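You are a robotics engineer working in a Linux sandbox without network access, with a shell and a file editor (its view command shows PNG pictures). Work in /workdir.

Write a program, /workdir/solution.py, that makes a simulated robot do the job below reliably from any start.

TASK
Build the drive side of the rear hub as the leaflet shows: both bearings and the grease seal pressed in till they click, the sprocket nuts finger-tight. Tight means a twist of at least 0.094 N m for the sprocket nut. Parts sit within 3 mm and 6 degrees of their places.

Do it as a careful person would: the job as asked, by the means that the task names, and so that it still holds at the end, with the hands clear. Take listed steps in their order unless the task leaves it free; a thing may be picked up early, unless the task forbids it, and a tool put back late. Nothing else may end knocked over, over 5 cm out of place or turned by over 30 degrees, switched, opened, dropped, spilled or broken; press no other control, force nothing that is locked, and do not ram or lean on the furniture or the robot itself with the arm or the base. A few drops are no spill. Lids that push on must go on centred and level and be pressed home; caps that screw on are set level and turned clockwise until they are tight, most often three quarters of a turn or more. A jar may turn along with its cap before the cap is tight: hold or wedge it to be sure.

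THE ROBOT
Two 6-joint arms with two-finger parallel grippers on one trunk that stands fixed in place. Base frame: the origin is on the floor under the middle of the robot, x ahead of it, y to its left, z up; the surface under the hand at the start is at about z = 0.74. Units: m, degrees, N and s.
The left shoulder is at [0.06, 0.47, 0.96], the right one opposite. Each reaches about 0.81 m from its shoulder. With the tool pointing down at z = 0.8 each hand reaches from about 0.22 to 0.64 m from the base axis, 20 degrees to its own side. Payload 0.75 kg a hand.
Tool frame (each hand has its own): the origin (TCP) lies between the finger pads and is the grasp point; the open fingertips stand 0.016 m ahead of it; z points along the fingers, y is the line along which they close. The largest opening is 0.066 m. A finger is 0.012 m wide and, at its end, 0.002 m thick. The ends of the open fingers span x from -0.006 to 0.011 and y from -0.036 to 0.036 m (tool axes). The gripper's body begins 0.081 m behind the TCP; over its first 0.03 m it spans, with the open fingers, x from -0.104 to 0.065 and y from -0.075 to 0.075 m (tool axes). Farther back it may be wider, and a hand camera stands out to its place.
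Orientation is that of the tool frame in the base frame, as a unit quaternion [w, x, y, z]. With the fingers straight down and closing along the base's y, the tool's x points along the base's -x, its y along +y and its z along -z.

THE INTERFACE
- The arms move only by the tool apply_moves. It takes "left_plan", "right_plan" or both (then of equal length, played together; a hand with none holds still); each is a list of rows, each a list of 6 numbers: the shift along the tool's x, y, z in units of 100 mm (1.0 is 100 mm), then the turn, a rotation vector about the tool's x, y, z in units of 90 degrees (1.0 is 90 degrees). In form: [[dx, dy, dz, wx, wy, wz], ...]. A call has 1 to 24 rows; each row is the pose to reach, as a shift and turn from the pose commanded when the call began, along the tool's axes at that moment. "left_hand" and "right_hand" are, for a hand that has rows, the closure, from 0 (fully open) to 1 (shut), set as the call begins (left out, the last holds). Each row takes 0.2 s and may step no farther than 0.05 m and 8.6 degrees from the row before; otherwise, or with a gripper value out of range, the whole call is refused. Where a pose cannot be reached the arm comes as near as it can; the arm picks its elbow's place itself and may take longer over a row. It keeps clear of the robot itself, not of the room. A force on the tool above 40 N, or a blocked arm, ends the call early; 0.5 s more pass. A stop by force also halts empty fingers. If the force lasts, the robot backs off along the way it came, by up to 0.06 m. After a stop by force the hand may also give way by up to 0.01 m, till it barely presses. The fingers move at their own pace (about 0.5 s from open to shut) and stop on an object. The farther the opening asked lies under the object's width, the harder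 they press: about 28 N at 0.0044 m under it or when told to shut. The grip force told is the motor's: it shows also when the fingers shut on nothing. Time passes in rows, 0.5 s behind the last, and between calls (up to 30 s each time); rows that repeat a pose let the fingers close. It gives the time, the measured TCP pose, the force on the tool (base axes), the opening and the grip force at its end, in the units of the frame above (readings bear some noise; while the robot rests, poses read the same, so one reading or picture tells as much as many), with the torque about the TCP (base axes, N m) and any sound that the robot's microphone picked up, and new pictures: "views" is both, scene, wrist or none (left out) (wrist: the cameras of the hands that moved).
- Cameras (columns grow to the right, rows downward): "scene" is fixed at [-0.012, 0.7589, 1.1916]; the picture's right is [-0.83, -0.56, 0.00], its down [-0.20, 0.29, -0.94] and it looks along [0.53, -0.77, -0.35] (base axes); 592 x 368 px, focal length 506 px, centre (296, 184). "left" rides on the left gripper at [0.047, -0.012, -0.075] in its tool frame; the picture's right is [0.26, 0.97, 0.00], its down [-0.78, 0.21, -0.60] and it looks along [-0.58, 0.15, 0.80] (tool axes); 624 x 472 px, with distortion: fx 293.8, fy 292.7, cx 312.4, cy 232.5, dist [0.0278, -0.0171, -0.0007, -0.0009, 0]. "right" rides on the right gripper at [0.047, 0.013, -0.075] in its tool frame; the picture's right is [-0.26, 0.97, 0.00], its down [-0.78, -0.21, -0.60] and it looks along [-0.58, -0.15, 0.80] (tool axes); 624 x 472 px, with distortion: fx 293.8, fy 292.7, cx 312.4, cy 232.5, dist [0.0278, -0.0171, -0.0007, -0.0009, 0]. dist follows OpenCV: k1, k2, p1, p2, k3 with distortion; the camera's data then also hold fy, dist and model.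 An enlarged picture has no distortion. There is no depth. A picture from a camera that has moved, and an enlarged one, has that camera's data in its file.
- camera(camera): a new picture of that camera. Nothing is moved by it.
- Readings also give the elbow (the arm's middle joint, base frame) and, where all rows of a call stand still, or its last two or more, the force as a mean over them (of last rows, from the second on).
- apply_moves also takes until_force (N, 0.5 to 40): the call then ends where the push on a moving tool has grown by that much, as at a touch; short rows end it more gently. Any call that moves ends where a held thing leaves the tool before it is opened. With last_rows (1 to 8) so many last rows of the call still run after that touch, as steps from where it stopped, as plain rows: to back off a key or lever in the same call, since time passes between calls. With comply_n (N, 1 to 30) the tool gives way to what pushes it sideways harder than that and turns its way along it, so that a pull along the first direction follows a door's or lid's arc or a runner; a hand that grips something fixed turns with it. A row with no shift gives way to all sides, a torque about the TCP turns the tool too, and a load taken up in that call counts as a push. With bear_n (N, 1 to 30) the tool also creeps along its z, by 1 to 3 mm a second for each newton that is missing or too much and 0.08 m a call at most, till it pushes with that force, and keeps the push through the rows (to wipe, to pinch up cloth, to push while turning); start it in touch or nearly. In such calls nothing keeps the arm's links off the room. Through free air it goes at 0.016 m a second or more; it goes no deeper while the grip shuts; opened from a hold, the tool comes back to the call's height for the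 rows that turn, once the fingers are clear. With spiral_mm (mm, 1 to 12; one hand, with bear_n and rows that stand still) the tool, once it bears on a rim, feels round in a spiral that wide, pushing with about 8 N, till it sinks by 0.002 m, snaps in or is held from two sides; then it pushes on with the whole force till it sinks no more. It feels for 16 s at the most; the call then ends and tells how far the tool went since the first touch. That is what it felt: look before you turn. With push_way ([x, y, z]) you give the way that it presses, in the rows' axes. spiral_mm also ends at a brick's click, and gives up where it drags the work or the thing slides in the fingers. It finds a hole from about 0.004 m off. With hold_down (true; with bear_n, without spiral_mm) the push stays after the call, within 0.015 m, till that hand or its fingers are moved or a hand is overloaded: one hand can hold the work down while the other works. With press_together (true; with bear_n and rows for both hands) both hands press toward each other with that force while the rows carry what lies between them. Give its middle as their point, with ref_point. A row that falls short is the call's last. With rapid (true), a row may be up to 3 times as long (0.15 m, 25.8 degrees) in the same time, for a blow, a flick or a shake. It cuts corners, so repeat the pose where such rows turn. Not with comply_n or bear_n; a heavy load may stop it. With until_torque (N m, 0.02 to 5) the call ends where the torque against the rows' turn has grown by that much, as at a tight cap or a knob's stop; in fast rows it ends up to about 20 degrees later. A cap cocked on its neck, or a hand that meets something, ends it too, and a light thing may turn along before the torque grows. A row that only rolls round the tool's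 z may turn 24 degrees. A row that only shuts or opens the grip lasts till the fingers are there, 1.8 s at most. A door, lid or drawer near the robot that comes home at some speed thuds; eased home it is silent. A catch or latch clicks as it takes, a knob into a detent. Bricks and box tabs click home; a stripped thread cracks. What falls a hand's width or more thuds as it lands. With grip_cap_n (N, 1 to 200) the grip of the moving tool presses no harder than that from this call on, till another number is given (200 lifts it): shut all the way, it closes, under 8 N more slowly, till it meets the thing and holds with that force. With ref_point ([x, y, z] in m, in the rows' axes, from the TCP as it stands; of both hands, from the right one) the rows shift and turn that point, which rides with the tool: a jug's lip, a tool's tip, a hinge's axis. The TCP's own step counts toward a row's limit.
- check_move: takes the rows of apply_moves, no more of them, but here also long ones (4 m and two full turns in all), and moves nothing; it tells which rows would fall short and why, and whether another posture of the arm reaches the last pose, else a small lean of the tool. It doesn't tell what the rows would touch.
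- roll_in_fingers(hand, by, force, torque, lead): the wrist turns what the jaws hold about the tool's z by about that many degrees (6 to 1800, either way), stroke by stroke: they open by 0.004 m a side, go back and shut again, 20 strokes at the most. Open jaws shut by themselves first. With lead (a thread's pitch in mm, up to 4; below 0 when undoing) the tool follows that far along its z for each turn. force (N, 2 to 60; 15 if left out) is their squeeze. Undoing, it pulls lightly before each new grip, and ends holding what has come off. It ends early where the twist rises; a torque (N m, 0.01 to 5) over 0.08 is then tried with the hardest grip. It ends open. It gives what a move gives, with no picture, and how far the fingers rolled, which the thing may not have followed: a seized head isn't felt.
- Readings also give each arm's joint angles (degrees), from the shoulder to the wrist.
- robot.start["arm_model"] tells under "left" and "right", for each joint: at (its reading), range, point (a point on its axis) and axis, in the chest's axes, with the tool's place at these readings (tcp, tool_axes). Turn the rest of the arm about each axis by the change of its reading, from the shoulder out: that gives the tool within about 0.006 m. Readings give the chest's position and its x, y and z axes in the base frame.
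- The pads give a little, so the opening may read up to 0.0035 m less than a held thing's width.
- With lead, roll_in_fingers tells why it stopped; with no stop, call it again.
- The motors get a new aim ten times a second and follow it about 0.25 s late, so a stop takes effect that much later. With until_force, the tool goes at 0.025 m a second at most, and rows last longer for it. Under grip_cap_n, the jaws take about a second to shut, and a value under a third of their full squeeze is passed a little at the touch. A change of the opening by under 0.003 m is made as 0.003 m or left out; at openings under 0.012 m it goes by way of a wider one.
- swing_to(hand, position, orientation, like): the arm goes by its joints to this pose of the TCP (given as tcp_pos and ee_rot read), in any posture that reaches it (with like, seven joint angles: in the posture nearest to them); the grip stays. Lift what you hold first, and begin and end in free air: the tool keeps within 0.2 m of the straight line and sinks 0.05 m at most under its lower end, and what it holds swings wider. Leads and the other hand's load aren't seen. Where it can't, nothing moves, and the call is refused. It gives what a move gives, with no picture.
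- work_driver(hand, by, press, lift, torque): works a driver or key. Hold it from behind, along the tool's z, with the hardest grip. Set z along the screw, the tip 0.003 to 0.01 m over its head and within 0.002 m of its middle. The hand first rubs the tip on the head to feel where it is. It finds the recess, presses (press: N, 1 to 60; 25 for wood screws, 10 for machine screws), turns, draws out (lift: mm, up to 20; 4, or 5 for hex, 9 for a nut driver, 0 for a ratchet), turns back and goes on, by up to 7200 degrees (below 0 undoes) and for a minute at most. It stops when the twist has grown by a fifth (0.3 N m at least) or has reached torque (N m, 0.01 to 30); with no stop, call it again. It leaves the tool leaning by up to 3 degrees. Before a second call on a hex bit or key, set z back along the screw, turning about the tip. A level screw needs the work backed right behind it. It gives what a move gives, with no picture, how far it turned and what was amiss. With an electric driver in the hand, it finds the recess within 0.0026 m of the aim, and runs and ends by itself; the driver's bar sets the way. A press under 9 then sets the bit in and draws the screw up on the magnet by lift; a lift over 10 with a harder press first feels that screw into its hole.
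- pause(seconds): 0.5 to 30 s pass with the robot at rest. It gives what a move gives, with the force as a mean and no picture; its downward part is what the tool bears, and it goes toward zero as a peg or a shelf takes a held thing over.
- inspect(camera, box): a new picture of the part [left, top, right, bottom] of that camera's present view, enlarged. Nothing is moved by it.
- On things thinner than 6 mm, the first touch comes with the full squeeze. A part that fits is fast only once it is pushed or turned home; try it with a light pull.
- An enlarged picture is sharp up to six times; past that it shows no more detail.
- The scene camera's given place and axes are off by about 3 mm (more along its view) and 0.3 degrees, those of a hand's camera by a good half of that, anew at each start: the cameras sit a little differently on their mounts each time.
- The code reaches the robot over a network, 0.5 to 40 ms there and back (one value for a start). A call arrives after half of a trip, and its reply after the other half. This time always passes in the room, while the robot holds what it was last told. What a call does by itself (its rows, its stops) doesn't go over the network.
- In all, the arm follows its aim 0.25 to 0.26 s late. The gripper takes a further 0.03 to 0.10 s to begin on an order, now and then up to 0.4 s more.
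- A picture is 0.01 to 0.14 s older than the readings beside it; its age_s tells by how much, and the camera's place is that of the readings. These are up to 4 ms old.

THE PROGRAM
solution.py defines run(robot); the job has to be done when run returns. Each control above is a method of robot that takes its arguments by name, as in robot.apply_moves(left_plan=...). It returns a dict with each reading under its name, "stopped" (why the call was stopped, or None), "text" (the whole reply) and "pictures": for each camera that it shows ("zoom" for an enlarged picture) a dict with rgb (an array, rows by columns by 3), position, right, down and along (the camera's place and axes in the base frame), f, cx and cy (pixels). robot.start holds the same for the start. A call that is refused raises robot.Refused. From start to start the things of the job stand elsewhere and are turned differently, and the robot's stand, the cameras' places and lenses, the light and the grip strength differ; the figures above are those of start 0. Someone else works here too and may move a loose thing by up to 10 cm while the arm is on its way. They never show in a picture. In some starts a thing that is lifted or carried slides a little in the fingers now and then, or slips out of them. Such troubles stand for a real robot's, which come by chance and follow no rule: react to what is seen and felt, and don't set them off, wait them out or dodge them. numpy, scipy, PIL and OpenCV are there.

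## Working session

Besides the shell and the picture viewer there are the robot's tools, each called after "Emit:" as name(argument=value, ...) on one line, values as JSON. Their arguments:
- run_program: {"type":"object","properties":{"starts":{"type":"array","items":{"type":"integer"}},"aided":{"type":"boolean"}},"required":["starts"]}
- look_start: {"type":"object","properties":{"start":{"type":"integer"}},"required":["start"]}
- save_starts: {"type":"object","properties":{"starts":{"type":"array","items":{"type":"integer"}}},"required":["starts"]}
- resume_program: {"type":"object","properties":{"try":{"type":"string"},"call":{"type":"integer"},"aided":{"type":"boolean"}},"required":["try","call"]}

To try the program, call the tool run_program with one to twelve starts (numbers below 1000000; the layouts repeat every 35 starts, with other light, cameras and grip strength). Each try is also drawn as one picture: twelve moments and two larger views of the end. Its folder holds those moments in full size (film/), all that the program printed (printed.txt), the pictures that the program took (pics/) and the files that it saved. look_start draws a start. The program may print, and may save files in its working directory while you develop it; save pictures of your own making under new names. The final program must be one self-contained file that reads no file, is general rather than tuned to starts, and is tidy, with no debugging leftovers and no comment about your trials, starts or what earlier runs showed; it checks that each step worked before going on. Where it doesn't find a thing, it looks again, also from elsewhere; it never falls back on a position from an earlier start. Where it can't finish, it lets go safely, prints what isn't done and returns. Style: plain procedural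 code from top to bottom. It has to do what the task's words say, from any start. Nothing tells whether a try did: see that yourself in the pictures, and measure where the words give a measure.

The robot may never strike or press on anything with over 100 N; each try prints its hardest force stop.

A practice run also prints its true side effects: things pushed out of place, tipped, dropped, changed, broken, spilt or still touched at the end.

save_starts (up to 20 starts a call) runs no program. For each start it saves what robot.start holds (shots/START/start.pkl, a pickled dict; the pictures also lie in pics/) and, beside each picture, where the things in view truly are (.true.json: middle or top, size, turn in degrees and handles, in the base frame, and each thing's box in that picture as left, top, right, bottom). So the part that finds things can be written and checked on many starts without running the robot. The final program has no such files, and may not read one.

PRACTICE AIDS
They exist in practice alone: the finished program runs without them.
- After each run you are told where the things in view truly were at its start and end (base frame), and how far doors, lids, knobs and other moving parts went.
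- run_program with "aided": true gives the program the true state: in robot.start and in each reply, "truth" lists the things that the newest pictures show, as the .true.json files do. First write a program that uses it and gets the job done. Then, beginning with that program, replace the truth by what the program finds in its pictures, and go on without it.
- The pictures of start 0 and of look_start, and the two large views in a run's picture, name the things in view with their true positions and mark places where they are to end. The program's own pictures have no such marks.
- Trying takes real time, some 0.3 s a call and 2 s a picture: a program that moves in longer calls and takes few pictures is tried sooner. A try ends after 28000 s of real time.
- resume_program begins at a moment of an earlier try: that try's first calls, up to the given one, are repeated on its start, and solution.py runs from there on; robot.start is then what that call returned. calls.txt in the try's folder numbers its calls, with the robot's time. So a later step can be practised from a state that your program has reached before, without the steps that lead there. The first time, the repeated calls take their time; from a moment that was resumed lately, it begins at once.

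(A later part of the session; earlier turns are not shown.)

```bash
cd /workdir && ls && wc -l src/* && cat dev/seq.py && cat dev/sol_full.py && cat build.py
```

```text
__pycache__
build.py
dev
head.txt
pics
runs
shots
solution.py
src
start0
tools_view.py
   101 src/10_geometry.py
   192 src/20_shapes.py
    42 src/30_hand_shape.py
   189 src/40_vision.py
    83 src/45_parts.py
    80 src/50_arm.py
   267 src/60_motion.py
   168 src/70_looking.py
   260 src/72_finding.py
   243 src/75_planning.py
   345 src/80_handling.py
   141 src/85_nuts.py
   169 src/90_job.py
  2280 total
from tp import *
from dv import goals_for
import xl
def begin(robot,path,truthrun=None,n=None):
    restore(Counting(robot,0),path); cell.robot.n=n or cell.calls; trace(); prepare_grips(); LOG.settles=LOG.grips=False
    if truthrun:
        T,cell.H=pickle.load(open(f'/workdir/runs/{truthrun}/truth.pkl','rb')); cell.things=things_from_truth(T,cell.H)
    if not any(t.kind=='hub' for t in cell.things): cell.hub=SimpleNamespace(kind='hub',pose=ORIGIN,placed=True); cell.things.append(cell.hub)
def peek(arm,kind,r=.07):
    LOG.n+=1; save_view(dv.look(arm,UP*.09,r),f'f{LOG.n:03d}'); print(f'  f{LOG.n:03d} now',truth_now(kind,cell.H))
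def steps(a,b):
    for k in range(a,b):
        s=SEATS[k]; t0=time.time(); ok=dv.fit_part(s)
        print('DONE' if ok else 'FAILED',s.kind,[t for t in truth_now(s.kind,cell.H) if abs(t[0][0])<60 and abs(t[0][1])<60],f'{time.time()-t0:.0f}s'); checkpoint(f's{k}')
        if not ok: return False
    return True
def scene_zoom(point,name,half=50):
    v=view_of(cell.robot.start['pictures']['scene']) if 'scene' in cell.robot.start.get('pictures',{}) else getattr(LOG,'scene',None) or view_of(cell.robot.camera(camera='scene')['pictures']['scene'])
    LOG.scene=v; u=pixels_of(v,point+cell.H); w,h=half,half*368/592
    Image.fromarray(np.asarray(cell.robot.inspect(camera='scene',box=[round(u[0]-w),round(u[1]-h),round(u[0]+w),round(u[1]+h)])['pictures']['zoom']['rgb'])).save(name+'.png')
def side_view(arm,point,name,r=.03):
    save_view(dv.look(arm,point,r),name)
def watch_grips(kind,r=.035):
    g0=dv.grip
    def grip(arm,gap,*a):
        def pk(tag):
            c=carry(tool_of(arm),TIP); LOG.n+=1; save_view(dv.look(arm,c,r),f'g{LOG.n:03d}'); scene_zoom(c,f'h{LOG.n:03d}')
            print(tag,LOG.n,r1(arm.gap),truth_now(kind,cell.H),r1(c))
        if gap==0: pk('open')
        g0(arm,gap,*a)
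        if gap==0: pk('shut')
    dv.grip=grip
def watch(robot):
    """wrap the job's steps with reports and checkpoints"""
    fp,ts,fa=dv.fit_part,dv.take_stock,dv.find_again; T0=time.time(); cell.k=getattr(cell,'k',0)
    def clock(): return f"sim {cell.robot.last.get('time_s',0):.0f} real {time.time()-T0:.0f} call {cell.robot.n}"
    def fit_part(s):
        ok=fp(s); print('DONE' if ok else 'FAILED',s.kind,clock(),flush=True); cell.k+=1; cell.calls=cell.robot.n; save_cell(f's{cell.k-1}'); return ok
    def take_stock():
        ok=ts(); print('STOCK',ok,'missing',missing(),clock())
        print(' | '.join(f'{t.kind} {np.round(middle_of(t.kind,t.pose)/MM).astype(int).tolist()} t{angle_between(t.pose[:3,2],UP)/DEG:.0f} {t.share:.2f}' for t in cell.things[1:]),flush=True)
        cell.calls=cell.robot.n; save_cell('stock'); return ok
    def find_again(t):
        old=list(cell.things); fa(t)
        print('   refound',[f'{x.kind} {r1(middle_of(x.kind,x.pose))} t{angle_between(x.pose[:3,2],UP)/DEG:.0f} {x.share:.2f}' for x in cell.things if not any(x is o for o in old)],clock(),flush=True)
    dv.fit_part,dv.take_stock,dv.find_again=fit_part,take_stock,find_again
import contextlib,resource,traceback
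@contextlib.contextmanager
def quiet():
    t0=time.time()
    with open('log.txt','w',buffering=1) as f, contextlib.redirect_stdout(f):
        try: yield
        except Exception: traceback.print_exc(file=f)
    L=open('log.txt').read().splitlines()
    print(f"real {time.time()-t0:.0f} cpu {time.process_time():.0f} mem {resource.getrusage(resource.RUSAGE_SELF).ru_maxrss//1024} done {sum(l.startswith('DONE') for l in L)} |",L[-1][:150] if L else '')
def full(robot,seats=None):
  with quiet():
    r=Counting(robot); trace(); LOG.settles=LOG.grips=False; LOG.callers={'see_resting','see_held','register','see_placed','see_nut'}; watch(r)
    if seats is not None: dv.SEATS=seats
    dv.run(r)
def resume(robot,path,a,b):
  with quiet():
    begin(robot,path); cell.failures=getattr(cell,'failures',[]); LOG.callers={'see_resting','see_held','register','see_placed','see_nut'}; cell.k=a; watch(cell.robot)
    for s in SEATS[a:b]:
        if not dv.fit_part(s): break
import sys; sys.path.insert(0,'/workdir/dev')
from seq import *
def run(robot): full(robot)
import glob,sys
head=open('head.txt').read()
body=''.join(l for f in sorted(glob.glob('src/*.py')) for l in open(f) if not l.rstrip().endswith('#D'))
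open(sys.argv[1] if len(sys.argv)>1 else 'solution.py','w').write(head+body)
```

```bash
cd /workdir && cat src/75_planning.py src/80_handling.py
```

```text
# ---------------------------------------------------------------- choosing an arm, a grip and places to regrip

TIP = np.array([2.5, 0, 16]) * MM
TOES = TIP + np.array([[-6, 0, 0], [6, 0, 0]]) * MM
SLACK = 8 * MM
REGRIP = 5.0


def pinches(width, toes, bites=(6,), middle=(0, 0), across=90, tilts=range(-60, 61, 3), cost=0.0, frame=ORIGIN):
    """Grips as (tool pose in the part's frame, width, cost). The jaws close along the bearing `across`, their
    lowest corner is at a height in `toes`, and their tips reach `bites` past the middle; the first of each is best."""
    grips = []
    for tilt, roll, toe, bite in itertools.product(tilts, (0, 180), toes, bites):
        axes = spin(2, (across - 90) * DEG) @ spin(1, (180 - tilt) * DEG) @ spin(2, roll * DEG)
        anchor = TIP - UP * bite * MM
        place = np.r_[np.array(middle) * MM, toe * MM - ((TOES - anchor) @ axes[2]).min()]
        grips.append((frame @ pose_of(place - axes @ anchor, axes), width * MM,
                      cost + 0.5 * toes.index(toe) + 0.5 * bites.index(bite)))
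    return grips


def upside_down(kind):
    return pose_of(UP * KINDS[kind].height, np.diag([-1.0, 1, -1]))


def grips_for(kind):
    level, steep = range(0, 61, 3), range(0, 91, 3)
    if kind == "tube":
        return pinches(19.5, (32, 17), (6, 3.5), tilts=steep)
    if kind in ("hub bearing", "carrier bearing"):
        return pinches(2 * KINDS[kind].radius / MM, (4.8,), (6.5,), tilts=level)
    if kind == "seal":
        return pinches(40, (2.8,), (6.5,), tilts=level) + pinches(7.6, (1.5,), (3,), (0, 16.2), tilts=level, cost=6)
    if kind == "collar":
        return pinches(24, (9.5, 3), (6, 3.5), tilts=steep)
    if kind == "O-ring":
        rolled = [pose_of(np.array([-25, 0, 1.5]) * MM, spin(1, -roll * DEG)) for roll in (20, 25, 30, 35)]
        return (pinches(4, (1,), (3,), middle=(0, 25), tilts=range(-45, 46, 3), cost=1)
                + sum((pinches(4, (-0.6,), (0,), across=0, tilts=[0], frame=frame) for frame in rolled), []))
    if kind == "sleeve":
        return (pinches(16.6, (4.2,), (6, 3), tilts=steep)
                + pinches(23, (8,), (3,), tilts=steep, cost=1, frame=upside_down(kind)))
    if kind == "nut":
        return pinches(13, (2.6,), (2.5, 5), tilts=steep) + sum((
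            pinches(15, (2.2,), (2.5, 1), across=0, tilts=steep, cost=2, frame=frame)
            for frame in (ORIGIN, upside_down(kind))), [])
    if kind == "carrier":
        return sum((pinches(53.8, (24,), (7,), across=across, tilts=level) for across in range(0, 90, 10)), [])
    if kind == "sprocket":
        return sum((pinches(44.5, (toe,), (6.5,), 50 * heading(across * DEG)[:2], across, cost=cost)
                    for toe, tooth, cost in ((-2, 0, 0), (0.9, 0.5, 8)) for across in (np.arange(17) + tooth) * 360 / 34), [])
    on_end = pose_of(np.array([-13.55, 0, 10.5]) * MM, spin(1, 90 * DEG))
    return sum((pinches(27.5, (11, 3), middle=(0.2, side * 8), across=0)
                + pinches(34.3, (13,), middle=(0, side * 23.4), cost=5)
                + pinches(19, (13,), middle=(0, side * 11), across=0, cost=1, frame=on_end)
                + pinches(27.5, (11,), middle=(-0.2, side * 8), across=0, cost=1, frame=upside_down(kind))
                for side in (-1, 1)), [])


def prepare_grips():
    for name in set(KINDS) - {"hub", "driver"}:
        kind = KINDS[name]
        kind.grips, kind.widths, kind.costs = map(np.array, zip(*grips_for(name)))
        count = kind.folds or 24
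        turns = [pose_of(rotation=spin(2, k * 2 * math.pi / count)) for k in range(count)]
        kind.turns = np.array(turns + [upside_down(name) @ each for each in turns if kind.flips])


def posture_cost(arm, tools, widths):
    """How awkward each tool pose is for an arm, more so if one like it has failed; infinite if it is out of reach
    or down on the table."""
    cost = np.full(tools.shape[:-2], np.inf)
    fair = tools[..., 2, 2] < -0.4
    tools, widths = tools[fair], np.broadcast_to(widths, fair.shape)[fair]
    joints = joints_for(arm.true, tools)
    toes = np.vstack([TOES, TOES]) + np.multiply.outer(widths / 2 + SLACK / 2 + 2 * MM, np.outer([1, 1, -1, -1], [0, 1, 0]))
    toes = toes @ np.swapaxes(tools[:, :3, :3], 1, 2) + tools[:, None, :3, 3]
    body = (tools[:, 2, :3] @ BODY_BALLS[:, :3].T + tools[:, 2, 3:] - BODY_BALLS[:, 3]).min(1)
    margin = joint_margin(joints)
    good = (margin > 4 * DEG) & (body > TABLE + 2 * MM) & ((toes[..., 2] - floor_under(toes, 1 * MM)).min(1) > 0.8 * MM)
    sight = tools[:, 2, :3] @ unit(TIP - arm.mount[:3, 3])
    awkward = (1.5 * (1 - tools[:, 2, 2] ** 2) + 5 * np.maximum(0, 0.68 + tools[:, 2, 2]) + 4 * tools[:, 2, 1] ** 2
               + 1.5 * (1 - sight ** 2) + 6 * np.maximum(0, 0.5 + sight)
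               + np.maximum(0, 1 - margin / (14 * DEG)) + 3 * np.maximum(0, 1 - (joints[:, 2] - 16 * DEG) / (36 * DEG)) ** 2)
    for failed in cell.failures:
        alike = (tools[:, :3, :3] * failed[:3, :3]).sum((1, 2)) > 2.85
        awkward += 1.5 * (alike & (np.linalg.norm(tools[:, :3, 3] - failed[:3, 3], axis=1) < 20 * MM))
    cost[fair] = np.where(good, awkward, np.inf)
    return cost


def site_of(thing, pose, drop=0.0, toll=0.0, place=None, climb=55 * MM):
    """A pose in which a part can rest, with the cost of each arm, turn of the part and grip there. It is come to from
    `climb` above, and may be let go up to `drop` above it. A site on the work has its `place` there."""
    kind = KINDS[thing.kind]
    tools = pose @ kind.turns[:, None] @ kind.grips
    cost = np.stack([posture_cost(arm, tools, kind.widths) for arm in cell.arms])
    for arm, costs in zip(cell.arms, cost):
        strain = strain_on(arm, joints_for(arm.true, tools[np.isfinite(costs)]), thing)
        costs[np.isfinite(costs)] += (2000 if place is None else 30) * np.maximum(0, strain / STALL - 0.87) ** 2
    return SimpleNamespace(pose=pose, drop=drop, place=place, climb=climb, cost=cost + toll, checked=np.isinf(cost),
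                           rise=np.zeros(cost.shape, np.float32))


def way_up(tool):
    """The way in which open jaws leave a part: as near to upward as their faces allow."""
    return unit(UP - tool[..., :3, 1] * tool[..., 2:3, 1])


def check_site(thing, site, side, turns, grips):
    """Find out how low the open hand can go there, and raise the costs by how tight it is."""
    kind, arm = KINDS[thing.kind], cell.arms[side]
    held, balls = kind.turns[turns] @ kind.grips[grips], hand_cloud(kind.widths[grips] + SLACK)
    roomy = balls + np.multiply.outer(np.minimum(0.12 * (TIP[2] - balls[..., 2]), 10 * MM), [0, 0, 0, 1])
    others = obstacles(thing)

    def room(which, rise, cloud, bodies, floor=True):
        moved = site.pose @ held[which]
        moved[:, :3, 3] += (UP if site.drop else way_up(moved)) * np.reshape(rise, (-1, 1))
        joints = joints_for(arm.true, moved)
        return np.where(joint_margin(joints) > 2 * DEG, room_for(arm, joints, cloud[which], bodies, 3 * MM, floor), -1)

    rise = np.full(len(held), np.inf)
    left = np.flatnonzero(room(slice(None), 0, balls, [(kind.solids, site.pose)]) > 0.8 * MM)
    for height in np.arange(0, site.drop + 0.1 * MM, 2 * MM):
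        if len(left):
            clear = room(left, height, balls, others) > 1.2 * MM
            rise[left[clear]], left = height, left[~clear]
    extra, fair = rise * 100, np.flatnonzero(np.isfinite(rise))
    for height in (9 * MM, 20 * MM, 35 * MM, 55 * MM, site.climb):
        if len(fair):
            clear = room(fair, np.maximum(height, rise[fair] + min(height, 35 * MM)), balls, others) > 1.2 * MM
            extra[fair[~clear]], fair = np.inf, fair[clear]
    if len(fair):
        extra[fair] += 0.3 * np.maximum(0, 3 - room(fair, rise[fair], roomy, others, floor=False) / MM)
    site.cost[side, turns, grips] += extra
    site.rise[side, turns, grips], site.checked[side, turns, grips] = rise, True


def cheapest_way(thing, start, goals, relays):
    """The moves (arm's side, grip, site from, site to) that bring a part to one of its goals, and their cost."""
    kind, sites = KINDS[thing.kind], [start] + relays + goals
    least = np.array([site.cost.min(1) for site in sites]) + kind.costs / 2
    while True:
        to_go = [np.where(np.arange(len(sites)) > len(relays), 0.0, np.inf)]
        for _ in range(4 if relays else 1):
            onward = (least + to_go[-1][:, None, None]).min(0)
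            to_go.append(np.minimum(to_go[-1], (least + onward).min((1, 2)) + REGRIP))
        if np.isinf(to_go[-1][0]):
            return [], np.inf
        moves, here, sure = [], 0, True
        for rest in to_go[-2::-1]:
            if here <= len(relays):
                totals = least[here] + least + rest[:, None, None]
                there, side, grip = np.unravel_index(totals.argmin(), totals.shape)
                moves.append((side, grip, sites[here], sites[there]))
                for end, other in ((here, there), (there, here)):
                    site = sites[end]
                    hope = np.where(site.checked[side], np.inf, site.cost[side] + least[other, side] + kind.costs / 2)
                    if np.isfinite(hope[site.cost[side, :, grip].argmin(), grip]):
                        best = np.argsort(hope, axis=None)[:min(40, np.isfinite(hope).sum())]
                        check_site(thing, site, side, *np.unravel_index(best, hope.shape))
                        least[end], sure = site.cost.min(1) + kind.costs / 2, False
                here = there
        if sure:
            return moves, to_go[-1][0]


def easiest_of(thing, tools, gaps, tolls, most):
    """The arm and the number of the least awkward of some tool poses that the hand can come down to, or None."""
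    costs = np.array([posture_cost(arm, tools, gaps) + tolls + 0.7 * arm.parked for arm in cell.arms])
    order = np.argsort(costs, axis=None)[:min(most, np.isfinite(costs).sum())]
    for side, k in np.array(np.unravel_index(order, costs.shape)).T:
        arm, balls = cell.arms[side], hand_cloud(np.broadcast_to(gaps, len(tools))[k])
        path = joints_for(arm.true, np.array([shifted(tools[k], UP * rise * MM) for rise in (0.5, 12, 25, 45)]))
        if joint_margin(path).min() > 0 and room_for(arm, path, balls, obstacles(thing), 3 * MM).min() > 0.8 * MM:
            return arm, k
    return None


def rested(kind, rotation, spot):
    """The pose of a part that is turned so and touches the tray or the table with its middle over a spot."""
    pose = pose_of(np.r_[spot[:2], 0], rotation) @ pose_of(-UP * kind.height / 2)
    points = carry(pose, kind.skin)
    return shifted(pose, -UP * (points[:, 2] - floor_under(points)).min())


def free_spots(thing, count):
    """Places on the tray with room for a part, far from each other and best near to both arms. The thin sprocket may
    hang over the edge, where the fingers get past its underside."""
    kind = KINDS[thing.kind]
    inset = 13 * MM if thing.kind == "sprocket" else min(kind.reach + 8 * MM, 44 * MM)
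    (x0, y0), (x1, y1) = SLAB[0].corners.min(0) + inset, SLAB[0].corners.max(0) - inset
    spots = np.stack(np.meshgrid(np.arange(x0, x1, 10 * MM), np.arange(y0, y1, 10 * MM), [0.0]), -1).reshape(-1, 3)
    column = np.array([3, 12, 21, 50])[:, None] * MM * UP
    room = np.full(len(spots), 0.1)
    for solids, pose in obstacles(thing):
        for solid in solids:
            near = np.linalg.norm(spots - carry(pose, solid.points).mean(0), axis=1) < 0.25
            points = carry(inverse(pose), (spots[near, None] + column).reshape(-1, 3))
            room[near] = np.minimum(room[near], distance_to(solid, points).reshape(-1, len(column)).min(1))
    room -= kind.radius
    farthest = np.max([np.linalg.norm(spots - arm.true.shoulder, axis=1) for arm in cell.arms], 0)
    worth, chosen = np.where(room > 5 * MM, 3 * np.minimum(room, 30 * MM) - farthest, -np.inf), []
    while len(chosen) < count and np.isfinite(worth.max()):
        chosen.append(spots[worth.argmax()])
        worth[np.linalg.norm(spots - chosen[-1], axis=1) < 45 * MM] = -np.inf
    return chosen


def tray_sites(thing, fall):
    """Sites on free spots of the tray for a part that is tipped over by so many degrees."""
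    kind, on_side = KINDS[thing.kind], fall % 180 != 0
    yaws = range(0, 360, 30) if on_side else range(0, 360 // kind.folds, 20) if kind.folds else [0]
    return [site_of(thing, rested(kind, spin(2, yaw * DEG) @ lying(thing.kind, fall), spot), toll=1.0 * on_side)
            for spot in free_spots(thing, 5 if on_side else 10) for yaw in yaws]


def falls_of(thing):
    """The lies that a part has gone through, from upright to its present one."""
    falls, cosine = (0,) + FALLS.get(thing.kind, ()), np.clip(thing.pose[2, 2], -1, 1)
    tilt = math.acos(abs(cosine) if KINDS[thing.kind].flips else cosine) / DEG
    return falls[:1 + np.abs(np.abs(falls) - tilt).argmin()]


def way_out(thing):
    """The shortest level shift that takes a part out from under any loose one that hangs over it."""
    points, ways = carry(thing.pose, KINDS[thing.kind].skin), spin(2, np.arange(0, 360, 20) * DEG)[:, :, 0]
    loose = obstacles(thing, *[other for other in cell.things if other.placed])[1:]

    def room(shifts, bodies):
        return clearance(points + shifts[:, None], np.zeros(len(points)), bodies, 3 * MM)

    for length in np.arange(0, 61, 4) * MM:
        above = np.min([room(ways * length + UP * rise * MM, loose) for rise in (4, 8, 12, 18)], 0)
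        if above.max() > (2.5 if length else -0.5) * MM:
            return ways[above.argmax()] * length
        ways = ways[room(ways * (length + 4 * MM), obstacles(thing)) > -0.5 * MM]
        if not len(ways):
            break
    return np.zeros(3)


# ---------------------------------------------------------------- picking up and setting down

def hover_over(arm, tool, balls, heights):
    """Joint readings for the lowest clear pose above a pose of the tool."""
    joints = np.array([within_reach(arm, shifted(tool, way_up(tool) * height)) for height in heights])
    room = room_for(arm, joints, balls, obstacles(arm.held), 8 * MM)
    return joints[room.argmax()]


def see_resting(arm, thing):
    """Measure from close by where a part lies. Tells whether it is still there."""
    kind, middle = KINDS[thing.kind], middle_of(thing.kind, thing.pose)
    view = look(arm, middle, kind.reach + 9 * MM)
    tilt = 1 if abs(thing.pose[2, 2]) > 0.99 else 3
    firm = firmness(np.array([3, 3, 2]) * MM, np.array([tilt, tilt, 5]) * DEG, pivot=middle - thing.pose[:3, 3])
    found = fit(view, kind.solids, thing.pose, firm, obstacles(thing), search=view.focal[0] * 0.04,
                reaches=(10, 6, 4, 3))
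    if found.share > 0.5:
        sunk = UP * (middle - middle_of(thing.kind, found.pose))[2]
        thing.pose, arm.true.shoulder = shifted(found.pose, sunk), arm.true.shoulder + sunk
    return found.share > 0.5


def holds(arm):
    return arm.gap > max(arm.width - 9 * MM, 1.5 * MM)


def see_held(arm):
    """Measure how the part lies in the hand, in which it may have swung. Tells whether it is still there. The O-ring
< truncated lines 275-302 >
...grasp, width, aside=0.0):
    """Take a part and lift it. The hand may come down so far aside that one finger sweeps the part to its middle."""
    offset, opening = pose_of((0, aside, 0)), width + SLACK + 2 * abs(aside)
    take_turn(arm)
    goal = hover_over(arm, thing.pose @ grasp @ offset, hand_cloud(WIDEST), np.array([35, 50, 70, 90, 120]) * MM)
    if not (travel(arm, goal, **open_to(arm, WIDEST)) and see_resting(arm, thing)):
        return False
    tool = thing.pose @ grasp @ offset
    grip(arm, opening)
    near = shifted(tool, way_up(tool) * 12 * MM)
    slide(arm, near)
    settle(arm, near, aside=1.2 * MM, along=4 * MM)
    slide(arm, shifted(tool, UP * 1 * MM), pace=5 * MM)
    settle(arm, tool, aside=1.2 * MM, along=0.8 * MM)
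    if thing.kind == "O-ring":
        slide(arm, tool @ pose_of(UP * 4.5 * MM), pace=2 * MM, free=False)
    grip(arm, 0, {"O-ring": 9, "seal": 7}.get(thing.kind, 200))
    arm.width = width
    if not holds(arm) or arm.gap > width + 3 * MM:
        grip(arm, opening)
        slide(arm, shifted(tool, way_up(tool) * 40 * MM))
        return False
    arm.held, arm.grasp = thing, inverse(tool_of(arm)) @ thing.pose
    arm.grasp[1, 3], thing.taken_at, cell.mishaps, cell.clicks = inverse(grasp)[1, 3], tool, [], 0
    if way_out(thing).any():
        slide(arm, shifted(tool_of(arm), way_out(thing) + UP * 0.5 * MM), pace=4 * MM, free=False)
    slide(arm, shifted(tool_of(arm), UP * 30 * MM), pace=8 * MM)
    return see_held(arm)


def turn_base(base, angle):
    """Note that a body has turned about the spindle. The carrier, the sprocket and its nuts turn as one."""
    for thing in cell.things:
        if thing is base or thing.placed and {thing.kind, base.kind} <= {"carrier", "sprocket", "nut"}:
            thing.pose = pose_of(rotation=spin(2, angle)) @ thing.pose


def register(arm, base, point):
    """Shift the arm's frame so that a point of a body on the spindle is where it is known to be, and note how
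    that body is turned."""
    kind = KINDS[base.kind]
    view = look(arm, carry(base.pose, UP * 0.6 * kind.height), 80 * MM)
    if arm.held:
        arm.held.pose = view.tool @ arm.grasp
    firm = firmness(3 * MM, np.array([0.3, 0.3, 1.5]) * DEG, pivot=point - base.pose[:3, 3])
    found = fit(view, kind.solids, base.pose, firm, obstacles(base), search=view.focal[0] * 0.035, reaches=(7, 4, 3))
    if found.share > 0.5:
        spot = carry(inverse(base.pose), point)
        turn_base(base, turn_vector(found.pose[:3, :3] @ base.pose[:3, :3].T)[2])
        arm.true.shoulder = arm.true.shoulder + carry(base.pose, spot) - carry(found.pose, spot)
    return found.share > 0.5


def bearing_load(arm, point, force):
    """The joint torques that press a point of the hand straight down."""
    return -force * jacobian(arm.true, arm.joints, carry(tool_of(arm), point))[2]


def set_down(arm, base, place, seat, release):
    """Lower the held part toward its place on a base, work it in past the seat's entry with a twist, and let go
    `release` above that place. Tells whether it has left the hand there."""
    thing = arm.held
    foot = carry(inverse(place), np.r_[middle_of(thing.kind, place)[:2], carry(place, KINDS[thing.kind].skin)[:, 2].min()])

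    def spot():
        return carry(base.pose @ place, foot)

    def tool_for(rise, twist=0.0):
        at = spot() + UP * rise + lead
        return pose_of(at, spin(2, twist)) @ pose_of(-spot()) @ base.pose @ place @ inverse(arm.grasp)

    def off_now():
        return carry(tool_of(arm) @ arm.grasp, foot) - spot()

    def hover(rise, aside, along):
        settle(arm, tool_for(rise), carry(arm.grasp, foot), aside, along, 1.4 * aside / KINDS[thing.kind].radius)

    def work_down(rise, rows, force):
        rises = np.linspace(off_now()[2], rise, rows + 1)[1:]
        twists = seat.twist * np.sin(np.arange(1, rows + 1) * 60 * DEG)
        follow(arm, [within_reach(arm, tool_for(*row)) for row in zip(rises, twists)], free=False,
               load=bearing_load(arm, carry(arm.grasp, foot), force))

    def fits_in_hand():
        """Whether the part, as it now lies in the hand, can still be brought to its seat."""
        joints = joints_for(arm.true, tool_for(entry if seat.loose else entry - 0.6 * depth))[None]
        return joint_margin(joints)[0] > -1 * DEG and room_for(arm, joints, hand_cloud(arm.gap), obstacles(thing))[0] > -3 * MM

    over, entry, lead = seat.over - spot()[2], seat.entry - spot()[2], np.zeros(3)
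    depth = min(entry - release, 6 * MM)
    if not travel(arm, within_reach(arm, tool_for(over + 16 * MM))):
        return False
    hover(max(off_now()[2], over + 8 * MM), 1.5 * MM, 4 * MM)
    for attempt in range(8):
        register(arm, base, spot() + UP * entry)
        if not see_held(arm) or not fits_in_hand():
            break
        if off_now()[2] > entry + 20 * MM:
            hover(over + 6 * MM, 1 * MM, 3 * MM)
            slide(arm, tool_for(entry + 8 * MM), pace=5 * MM)
            register(arm, base, spot() + UP * entry)
        hover(entry + 2.3 * MM, 0.5 * MM, 1.3 * MM)
        slide(arm, tool_for(entry - 1.2 * MM), pace=1.5 * MM, free=False)
        landed = off_now()
        lead = 0.7 * lead - 0.4 * landed * [1, 1, 0] if attempt % 2 else lead
        for force in (1.0, 2.5):
            if off_now()[2] > entry - 0.7 * depth:
                work_down(max(min(off_now()[2], entry) - 1 * MM, entry - depth), 12, force)
        see_held(arm)
        print('   in', np.round((landed - UP * entry) / MM, 1), np.round((off_now() - UP * entry) / MM, 1), round(depth / MM, 1))  #D
        entered = off_now()[2] < entry - 0.6 * depth and (depth > 0 or not seat.loose)
        if holds(arm) and (entered or np.hypot(*off_now()[:2]) < seat.loose):
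            lead = np.zeros(3)
            for force in (0.0, 2.0):
                if off_now()[2] > release + 3 * MM:
                    work_down(release + 1 * MM, 6 * math.ceil((off_now()[2] - release) / (14 * MM)), force)
            print('   rise', round(off_now()[2] / MM, 1), round(release / MM, 1))  #D
            let_go(arm, base.pose @ place)
            return True
        slide(arm, tool_for(entry + 6 * MM), pace=4 * MM, free=False)
    cell.mishaps.append(spot())
    slide(arm, shifted(tool_of(arm), UP * max(0.0, over + 15 * MM - off_now()[2])), pace=6 * MM, free=False)
    if not holds(arm):
        let_go(arm, base.pose @ place)
    return arm.held is None


def on_ground(arm, tool):
    """A pose of the tool, lowered until the held part or the hand touches what is under it."""
    balls = moving_balls(arm)
    points = carry(tool, balls[:, :3])
    return shifted(tool, -UP * (points[:, 2] - balls[:, 3] - ground_under(points)).min())


def put_on_tray(arm, tool):
    """Set the held part down on the tray from about this pose of the tool, or if the arm can't get there, where it is."""
    if not travel(arm, within_reach(arm, shifted(on_ground(arm, tool), UP * 25 * MM))):
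        tool = tool_of(arm)
    if holds(arm):
        see_held(arm)
        tool = on_ground(arm, tool)
        slide(arm, shifted(tool, UP * 8 * MM), pace=6 * MM)
        settle(arm, shifted(tool, UP * 6 * MM), aside=2 * MM, along=2 * MM)
        slide(arm, shifted(tool, -UP * 2 * MM), pace=2 * MM, free=False)
        follow(arm, [arm.joints], free=False)
    let_go(arm, tool_of(arm) @ arm.grasp, way_up(tool))


def put_away(arm):
    """Set the held part down on a free spot, tilted as it is now or as it was taken."""
    thing = arm.held
    if not holds(arm):
        cell.mishaps.append(carry(tool_of(arm), TIP))
        return let_go(arm, thing.taken_at @ arm.grasp)
    spots, yaws = free_spots(thing, 8), spin(2, np.arange(0, 360, 20) * DEG)
    for held in (tool_of(arm), thing.taken_at):
        held = shifted(held, -middle_of(thing.kind, held @ arm.grasp))
        tools = np.array([shifted(on_ground(arm, pose_of(spot, yaw) @ held), UP * 6 * MM) for spot in spots for yaw in yaws])
        cost = posture_cost(arm, tools, arm.width)
        goal = first_clear(arm, joints_for(arm.true, tools)[cost < 9], cost[cost < 9], 4 * MM)
        if goal is not None:
            return put_on_tray(arm, tool_of(arm, goal))
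    return put_on_tray(arm, thing.taken_at)


def plan_fetch(thing):
    """A rough grip, as pick_up takes it, on a part that none of its proper grips reaches; or None."""
    points, grips = carry(thing.pose, KINDS[thing.kind].skin), []
    frame = inverse(thing.pose) @ pose_of(np.r_[middle_of(thing.kind, thing.pose)[:2], points[:, 2].min()])
    for across in range(0, 360, 6):
        rough = pinches(np.ptp(points @ heading(across * DEG)) / MM, (2, 6), (3,), across=across,
                        tilts=range(0, 55, 4), frame=frame)
        grips += [(grasp, width, aside, cost + 50 * abs(aside)) for grasp, width, cost in rough
                  for aside in np.array([0, -10, 10, -20, 20]) * MM if width + SLACK + 2 * abs(aside) <= WIDEST]
    if not grips:
        return None
    grasps, widths, asides, tolls = map(np.array, zip(*grips))
    tools = thing.pose @ grasps
    tools[:, :3, 3] += tools[:, :3, 1] * asides[:, None]
    choice = easiest_of(thing, tools, widths + SLACK + 2 * np.abs(asides), tolls, 4000)
    return choice and (choice[0], thing) + grips[choice[1]][:3]


def let_go(arm, pose, way=UP):
    arm.held.pose, arm.held = pose, None
    grip(arm, arm.width + SLACK)
    slide(arm, shifted(tool_of(arm), way * 45 * MM), pace=7 * MM)
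    grip(arm, WIDEST)


def plan_press(thing, spots, level, gap):
    """The best arm, tool pose and leading corner for pushing one of some spots down to a level, with the fingertips
    `gap` apart about it, and how far that is."""
    azimuth, tilt, roll = (grid.ravel() * DEG for grid in np.meshgrid(range(0, 360, 10), range(9, 58, 3), (0, 180)))
    tools = np.tile(np.eye(4), (len(tilt), 1, 1))
    tools[:, :3, :3] = spin(2, azimuth) @ spin(1, math.pi - tilt) @ spin(2, roll)
    toes = TOES[(tools[:, 2, :3] @ TOES.T).argmin(1)]
    for spot in spots:
        tools[:, :3, 3] = np.r_[spot[:2], level] - np.einsum("nij,nj->ni", tools[:, :3, :3], toes)
        choice = easiest_of(thing, tools, gap, 4 * np.sin(tilt) ** 2, 150)
        if choice:
            return choice[0], tools[choice[1]], toes[choice[1]], spot[2] - level
    return None


def press(base, plan, gap, forces):
    """Press as planned, harder and harder until something clicks. Returns the arm that did it."""
    arm, tool, toe, proud = plan
    point, clicks = carry(tool, toe), cell.clicks
    take_turn(arm)
    travel(arm, within_reach(arm, shifted(tool, UP * (proud + 40 * MM))), **open_to(arm, WIDEST))
    register(arm, base, point)
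    grip(arm, gap)
    near = shifted(tool, UP * (proud + 6 * MM))
    slide(arm, shifted(near, UP * 10 * MM), pace=8 * MM)
    settle(arm, near, toe, aside=0.8 * MM, along=3 * MM)
    slide(arm, shifted(near, -UP * 7 * MM), pace=3 * MM, free=False)
    for force in forces:
        for _ in range(6):
            height = carry(tool_of(arm), toe)[2]
            joints = within_reach(arm, shifted(tool, UP * max(height - point[2] - 0.5 * MM, -1 * MM)))
            went = follow(arm, [joints], free=False, load=bearing_load(arm, toe, force))
            if not went or not point[2] + 1 * MM < carry(tool_of(arm), toe)[2] < height - 1 * MM:
                break
        if cell.clicks > clicks or not went:
            break
    print('   pressed', force, np.round(miss_of(arm, tool, toe) / np.r_[[MM] * 3, [DEG] * 3], 1))  #D
    follow(arm, [arm.joints], free=False)
    slide(arm, shifted(tool, UP * (proud + 45 * MM)), pace=8 * MM)
    grip(arm, WIDEST)
    return arm


def see_placed(arm, thing, base, place, seat):
    """Find a part at or over its place. Tells whether it was seen."""
    kind, goal = KINDS[thing.kind], base.pose @ place
    register(arm, base, middle_of(thing.kind, goal))
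    goal, screens = base.pose @ place, obstacles(thing)
    middle = middle_of(thing.kind, goal)

    def firm_for(pose):
        return firmness(2 * MM, np.array([5, 5, 3]) * DEG, pivot=middle_of(thing.kind, pose) - pose[:3, 3])

    view = look(arm, middle, kind.reach + 12 * MM)
    found = fit(view, kind.solids, goal, firm_for(goal), screens, view.focal[0] * 0.015, (7, 4, 3))
    if found.share < 0.75:
        highest = seat.entry + kind.height / 2 - middle[2]
        view = look(arm, middle + UP * highest / 2, kind.reach + highest / 2 + 8 * MM)
        leans = [np.zeros(3)] + [heading(k * 45 * DEG) * tilt * DEG for k in range(8) for tilt in (11, 24)]
        yaws = spin(2, np.arange(0, 60 if thing.kind == "nut" else 1, 15) * DEG)
        poses = [pose_of(middle + UP * rise, turn(lean) @ yaw) @ pose_of(-middle) @ goal
                 for rise in np.arange(0, highest + 3 * MM, 4 * MM) for lean in leans for yaw in yaws]
        found = max(found, best_fit(view, kind.solids, poses, firm_for, screens, view.focal[0] * 0.03),
                    key=lambda each: each.share)
    if found.share > 0.55:
        thing.pose = found.pose
    print('   seen', thing.kind, round(found.share, 2), found.count, np.round(step_between(goal, found.pose) / np.r_[[MM] * 3, [DEG] * 3], 1))  #D
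    return found.share > 0.55


def push_home(arm, thing, base, place, seat):
    """Look at a part that was let go, and push down what stands up until it lies in its place. A press fit must
    also have clicked since the part was taken."""
    kind = KINDS[thing.kind]
    for attempt in range(8):
        if not see_placed(arm, thing, base, place, seat) and not (
                look_down_on(arm, (base.pose @ place)[:3, 3], 0.17) and see_placed(arm, thing, base, place, seat)):
            find_again(thing)
            return False
        goal, middle = base.pose @ place, middle_of(thing.kind, thing.pose)
        spots, level = carry(thing.pose, kind.spots), goal[2, 3] + kind.spots[0, 2]
        aside, top = np.hypot(*(middle - middle_of(thing.kind, goal))[:2]), spots[:, 2].max()
        if top < level + seat.proud and aside < 2.5 * MM and (cell.clicks or not seat.press):
            return True
        if attempt == 7 or aside > 9 * MM:
            return False
        if seat.press and aside < 2.5 * MM and angle_between(thing.pose[:3, 2], UP) < (4 if attempt % 2 else 7) * DEG:
            plan = plan_press(thing, [np.r_[goal[:2, 3], top]], level, seat.press)
            gap, forces = seat.press, range(8, 29, 4)
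        else:
            highest = spots[np.argsort(-spots[:, 2])[:len(spots) // 2]]
            plans = (plan_press(thing, highest, max(level, top - depth * MM), 0.0) for depth in (30, 8, 4, 2))
            plan = next((plan for plan in plans if plan), None)
            gap, forces = 0.0, (4, 7 + 2 * attempt)
        if plan is None:
            return top < level + seat.proud + 1.5 * MM and aside < 2.5 * MM and not seat.press
        arm = press(base, plan, gap, forces)
```

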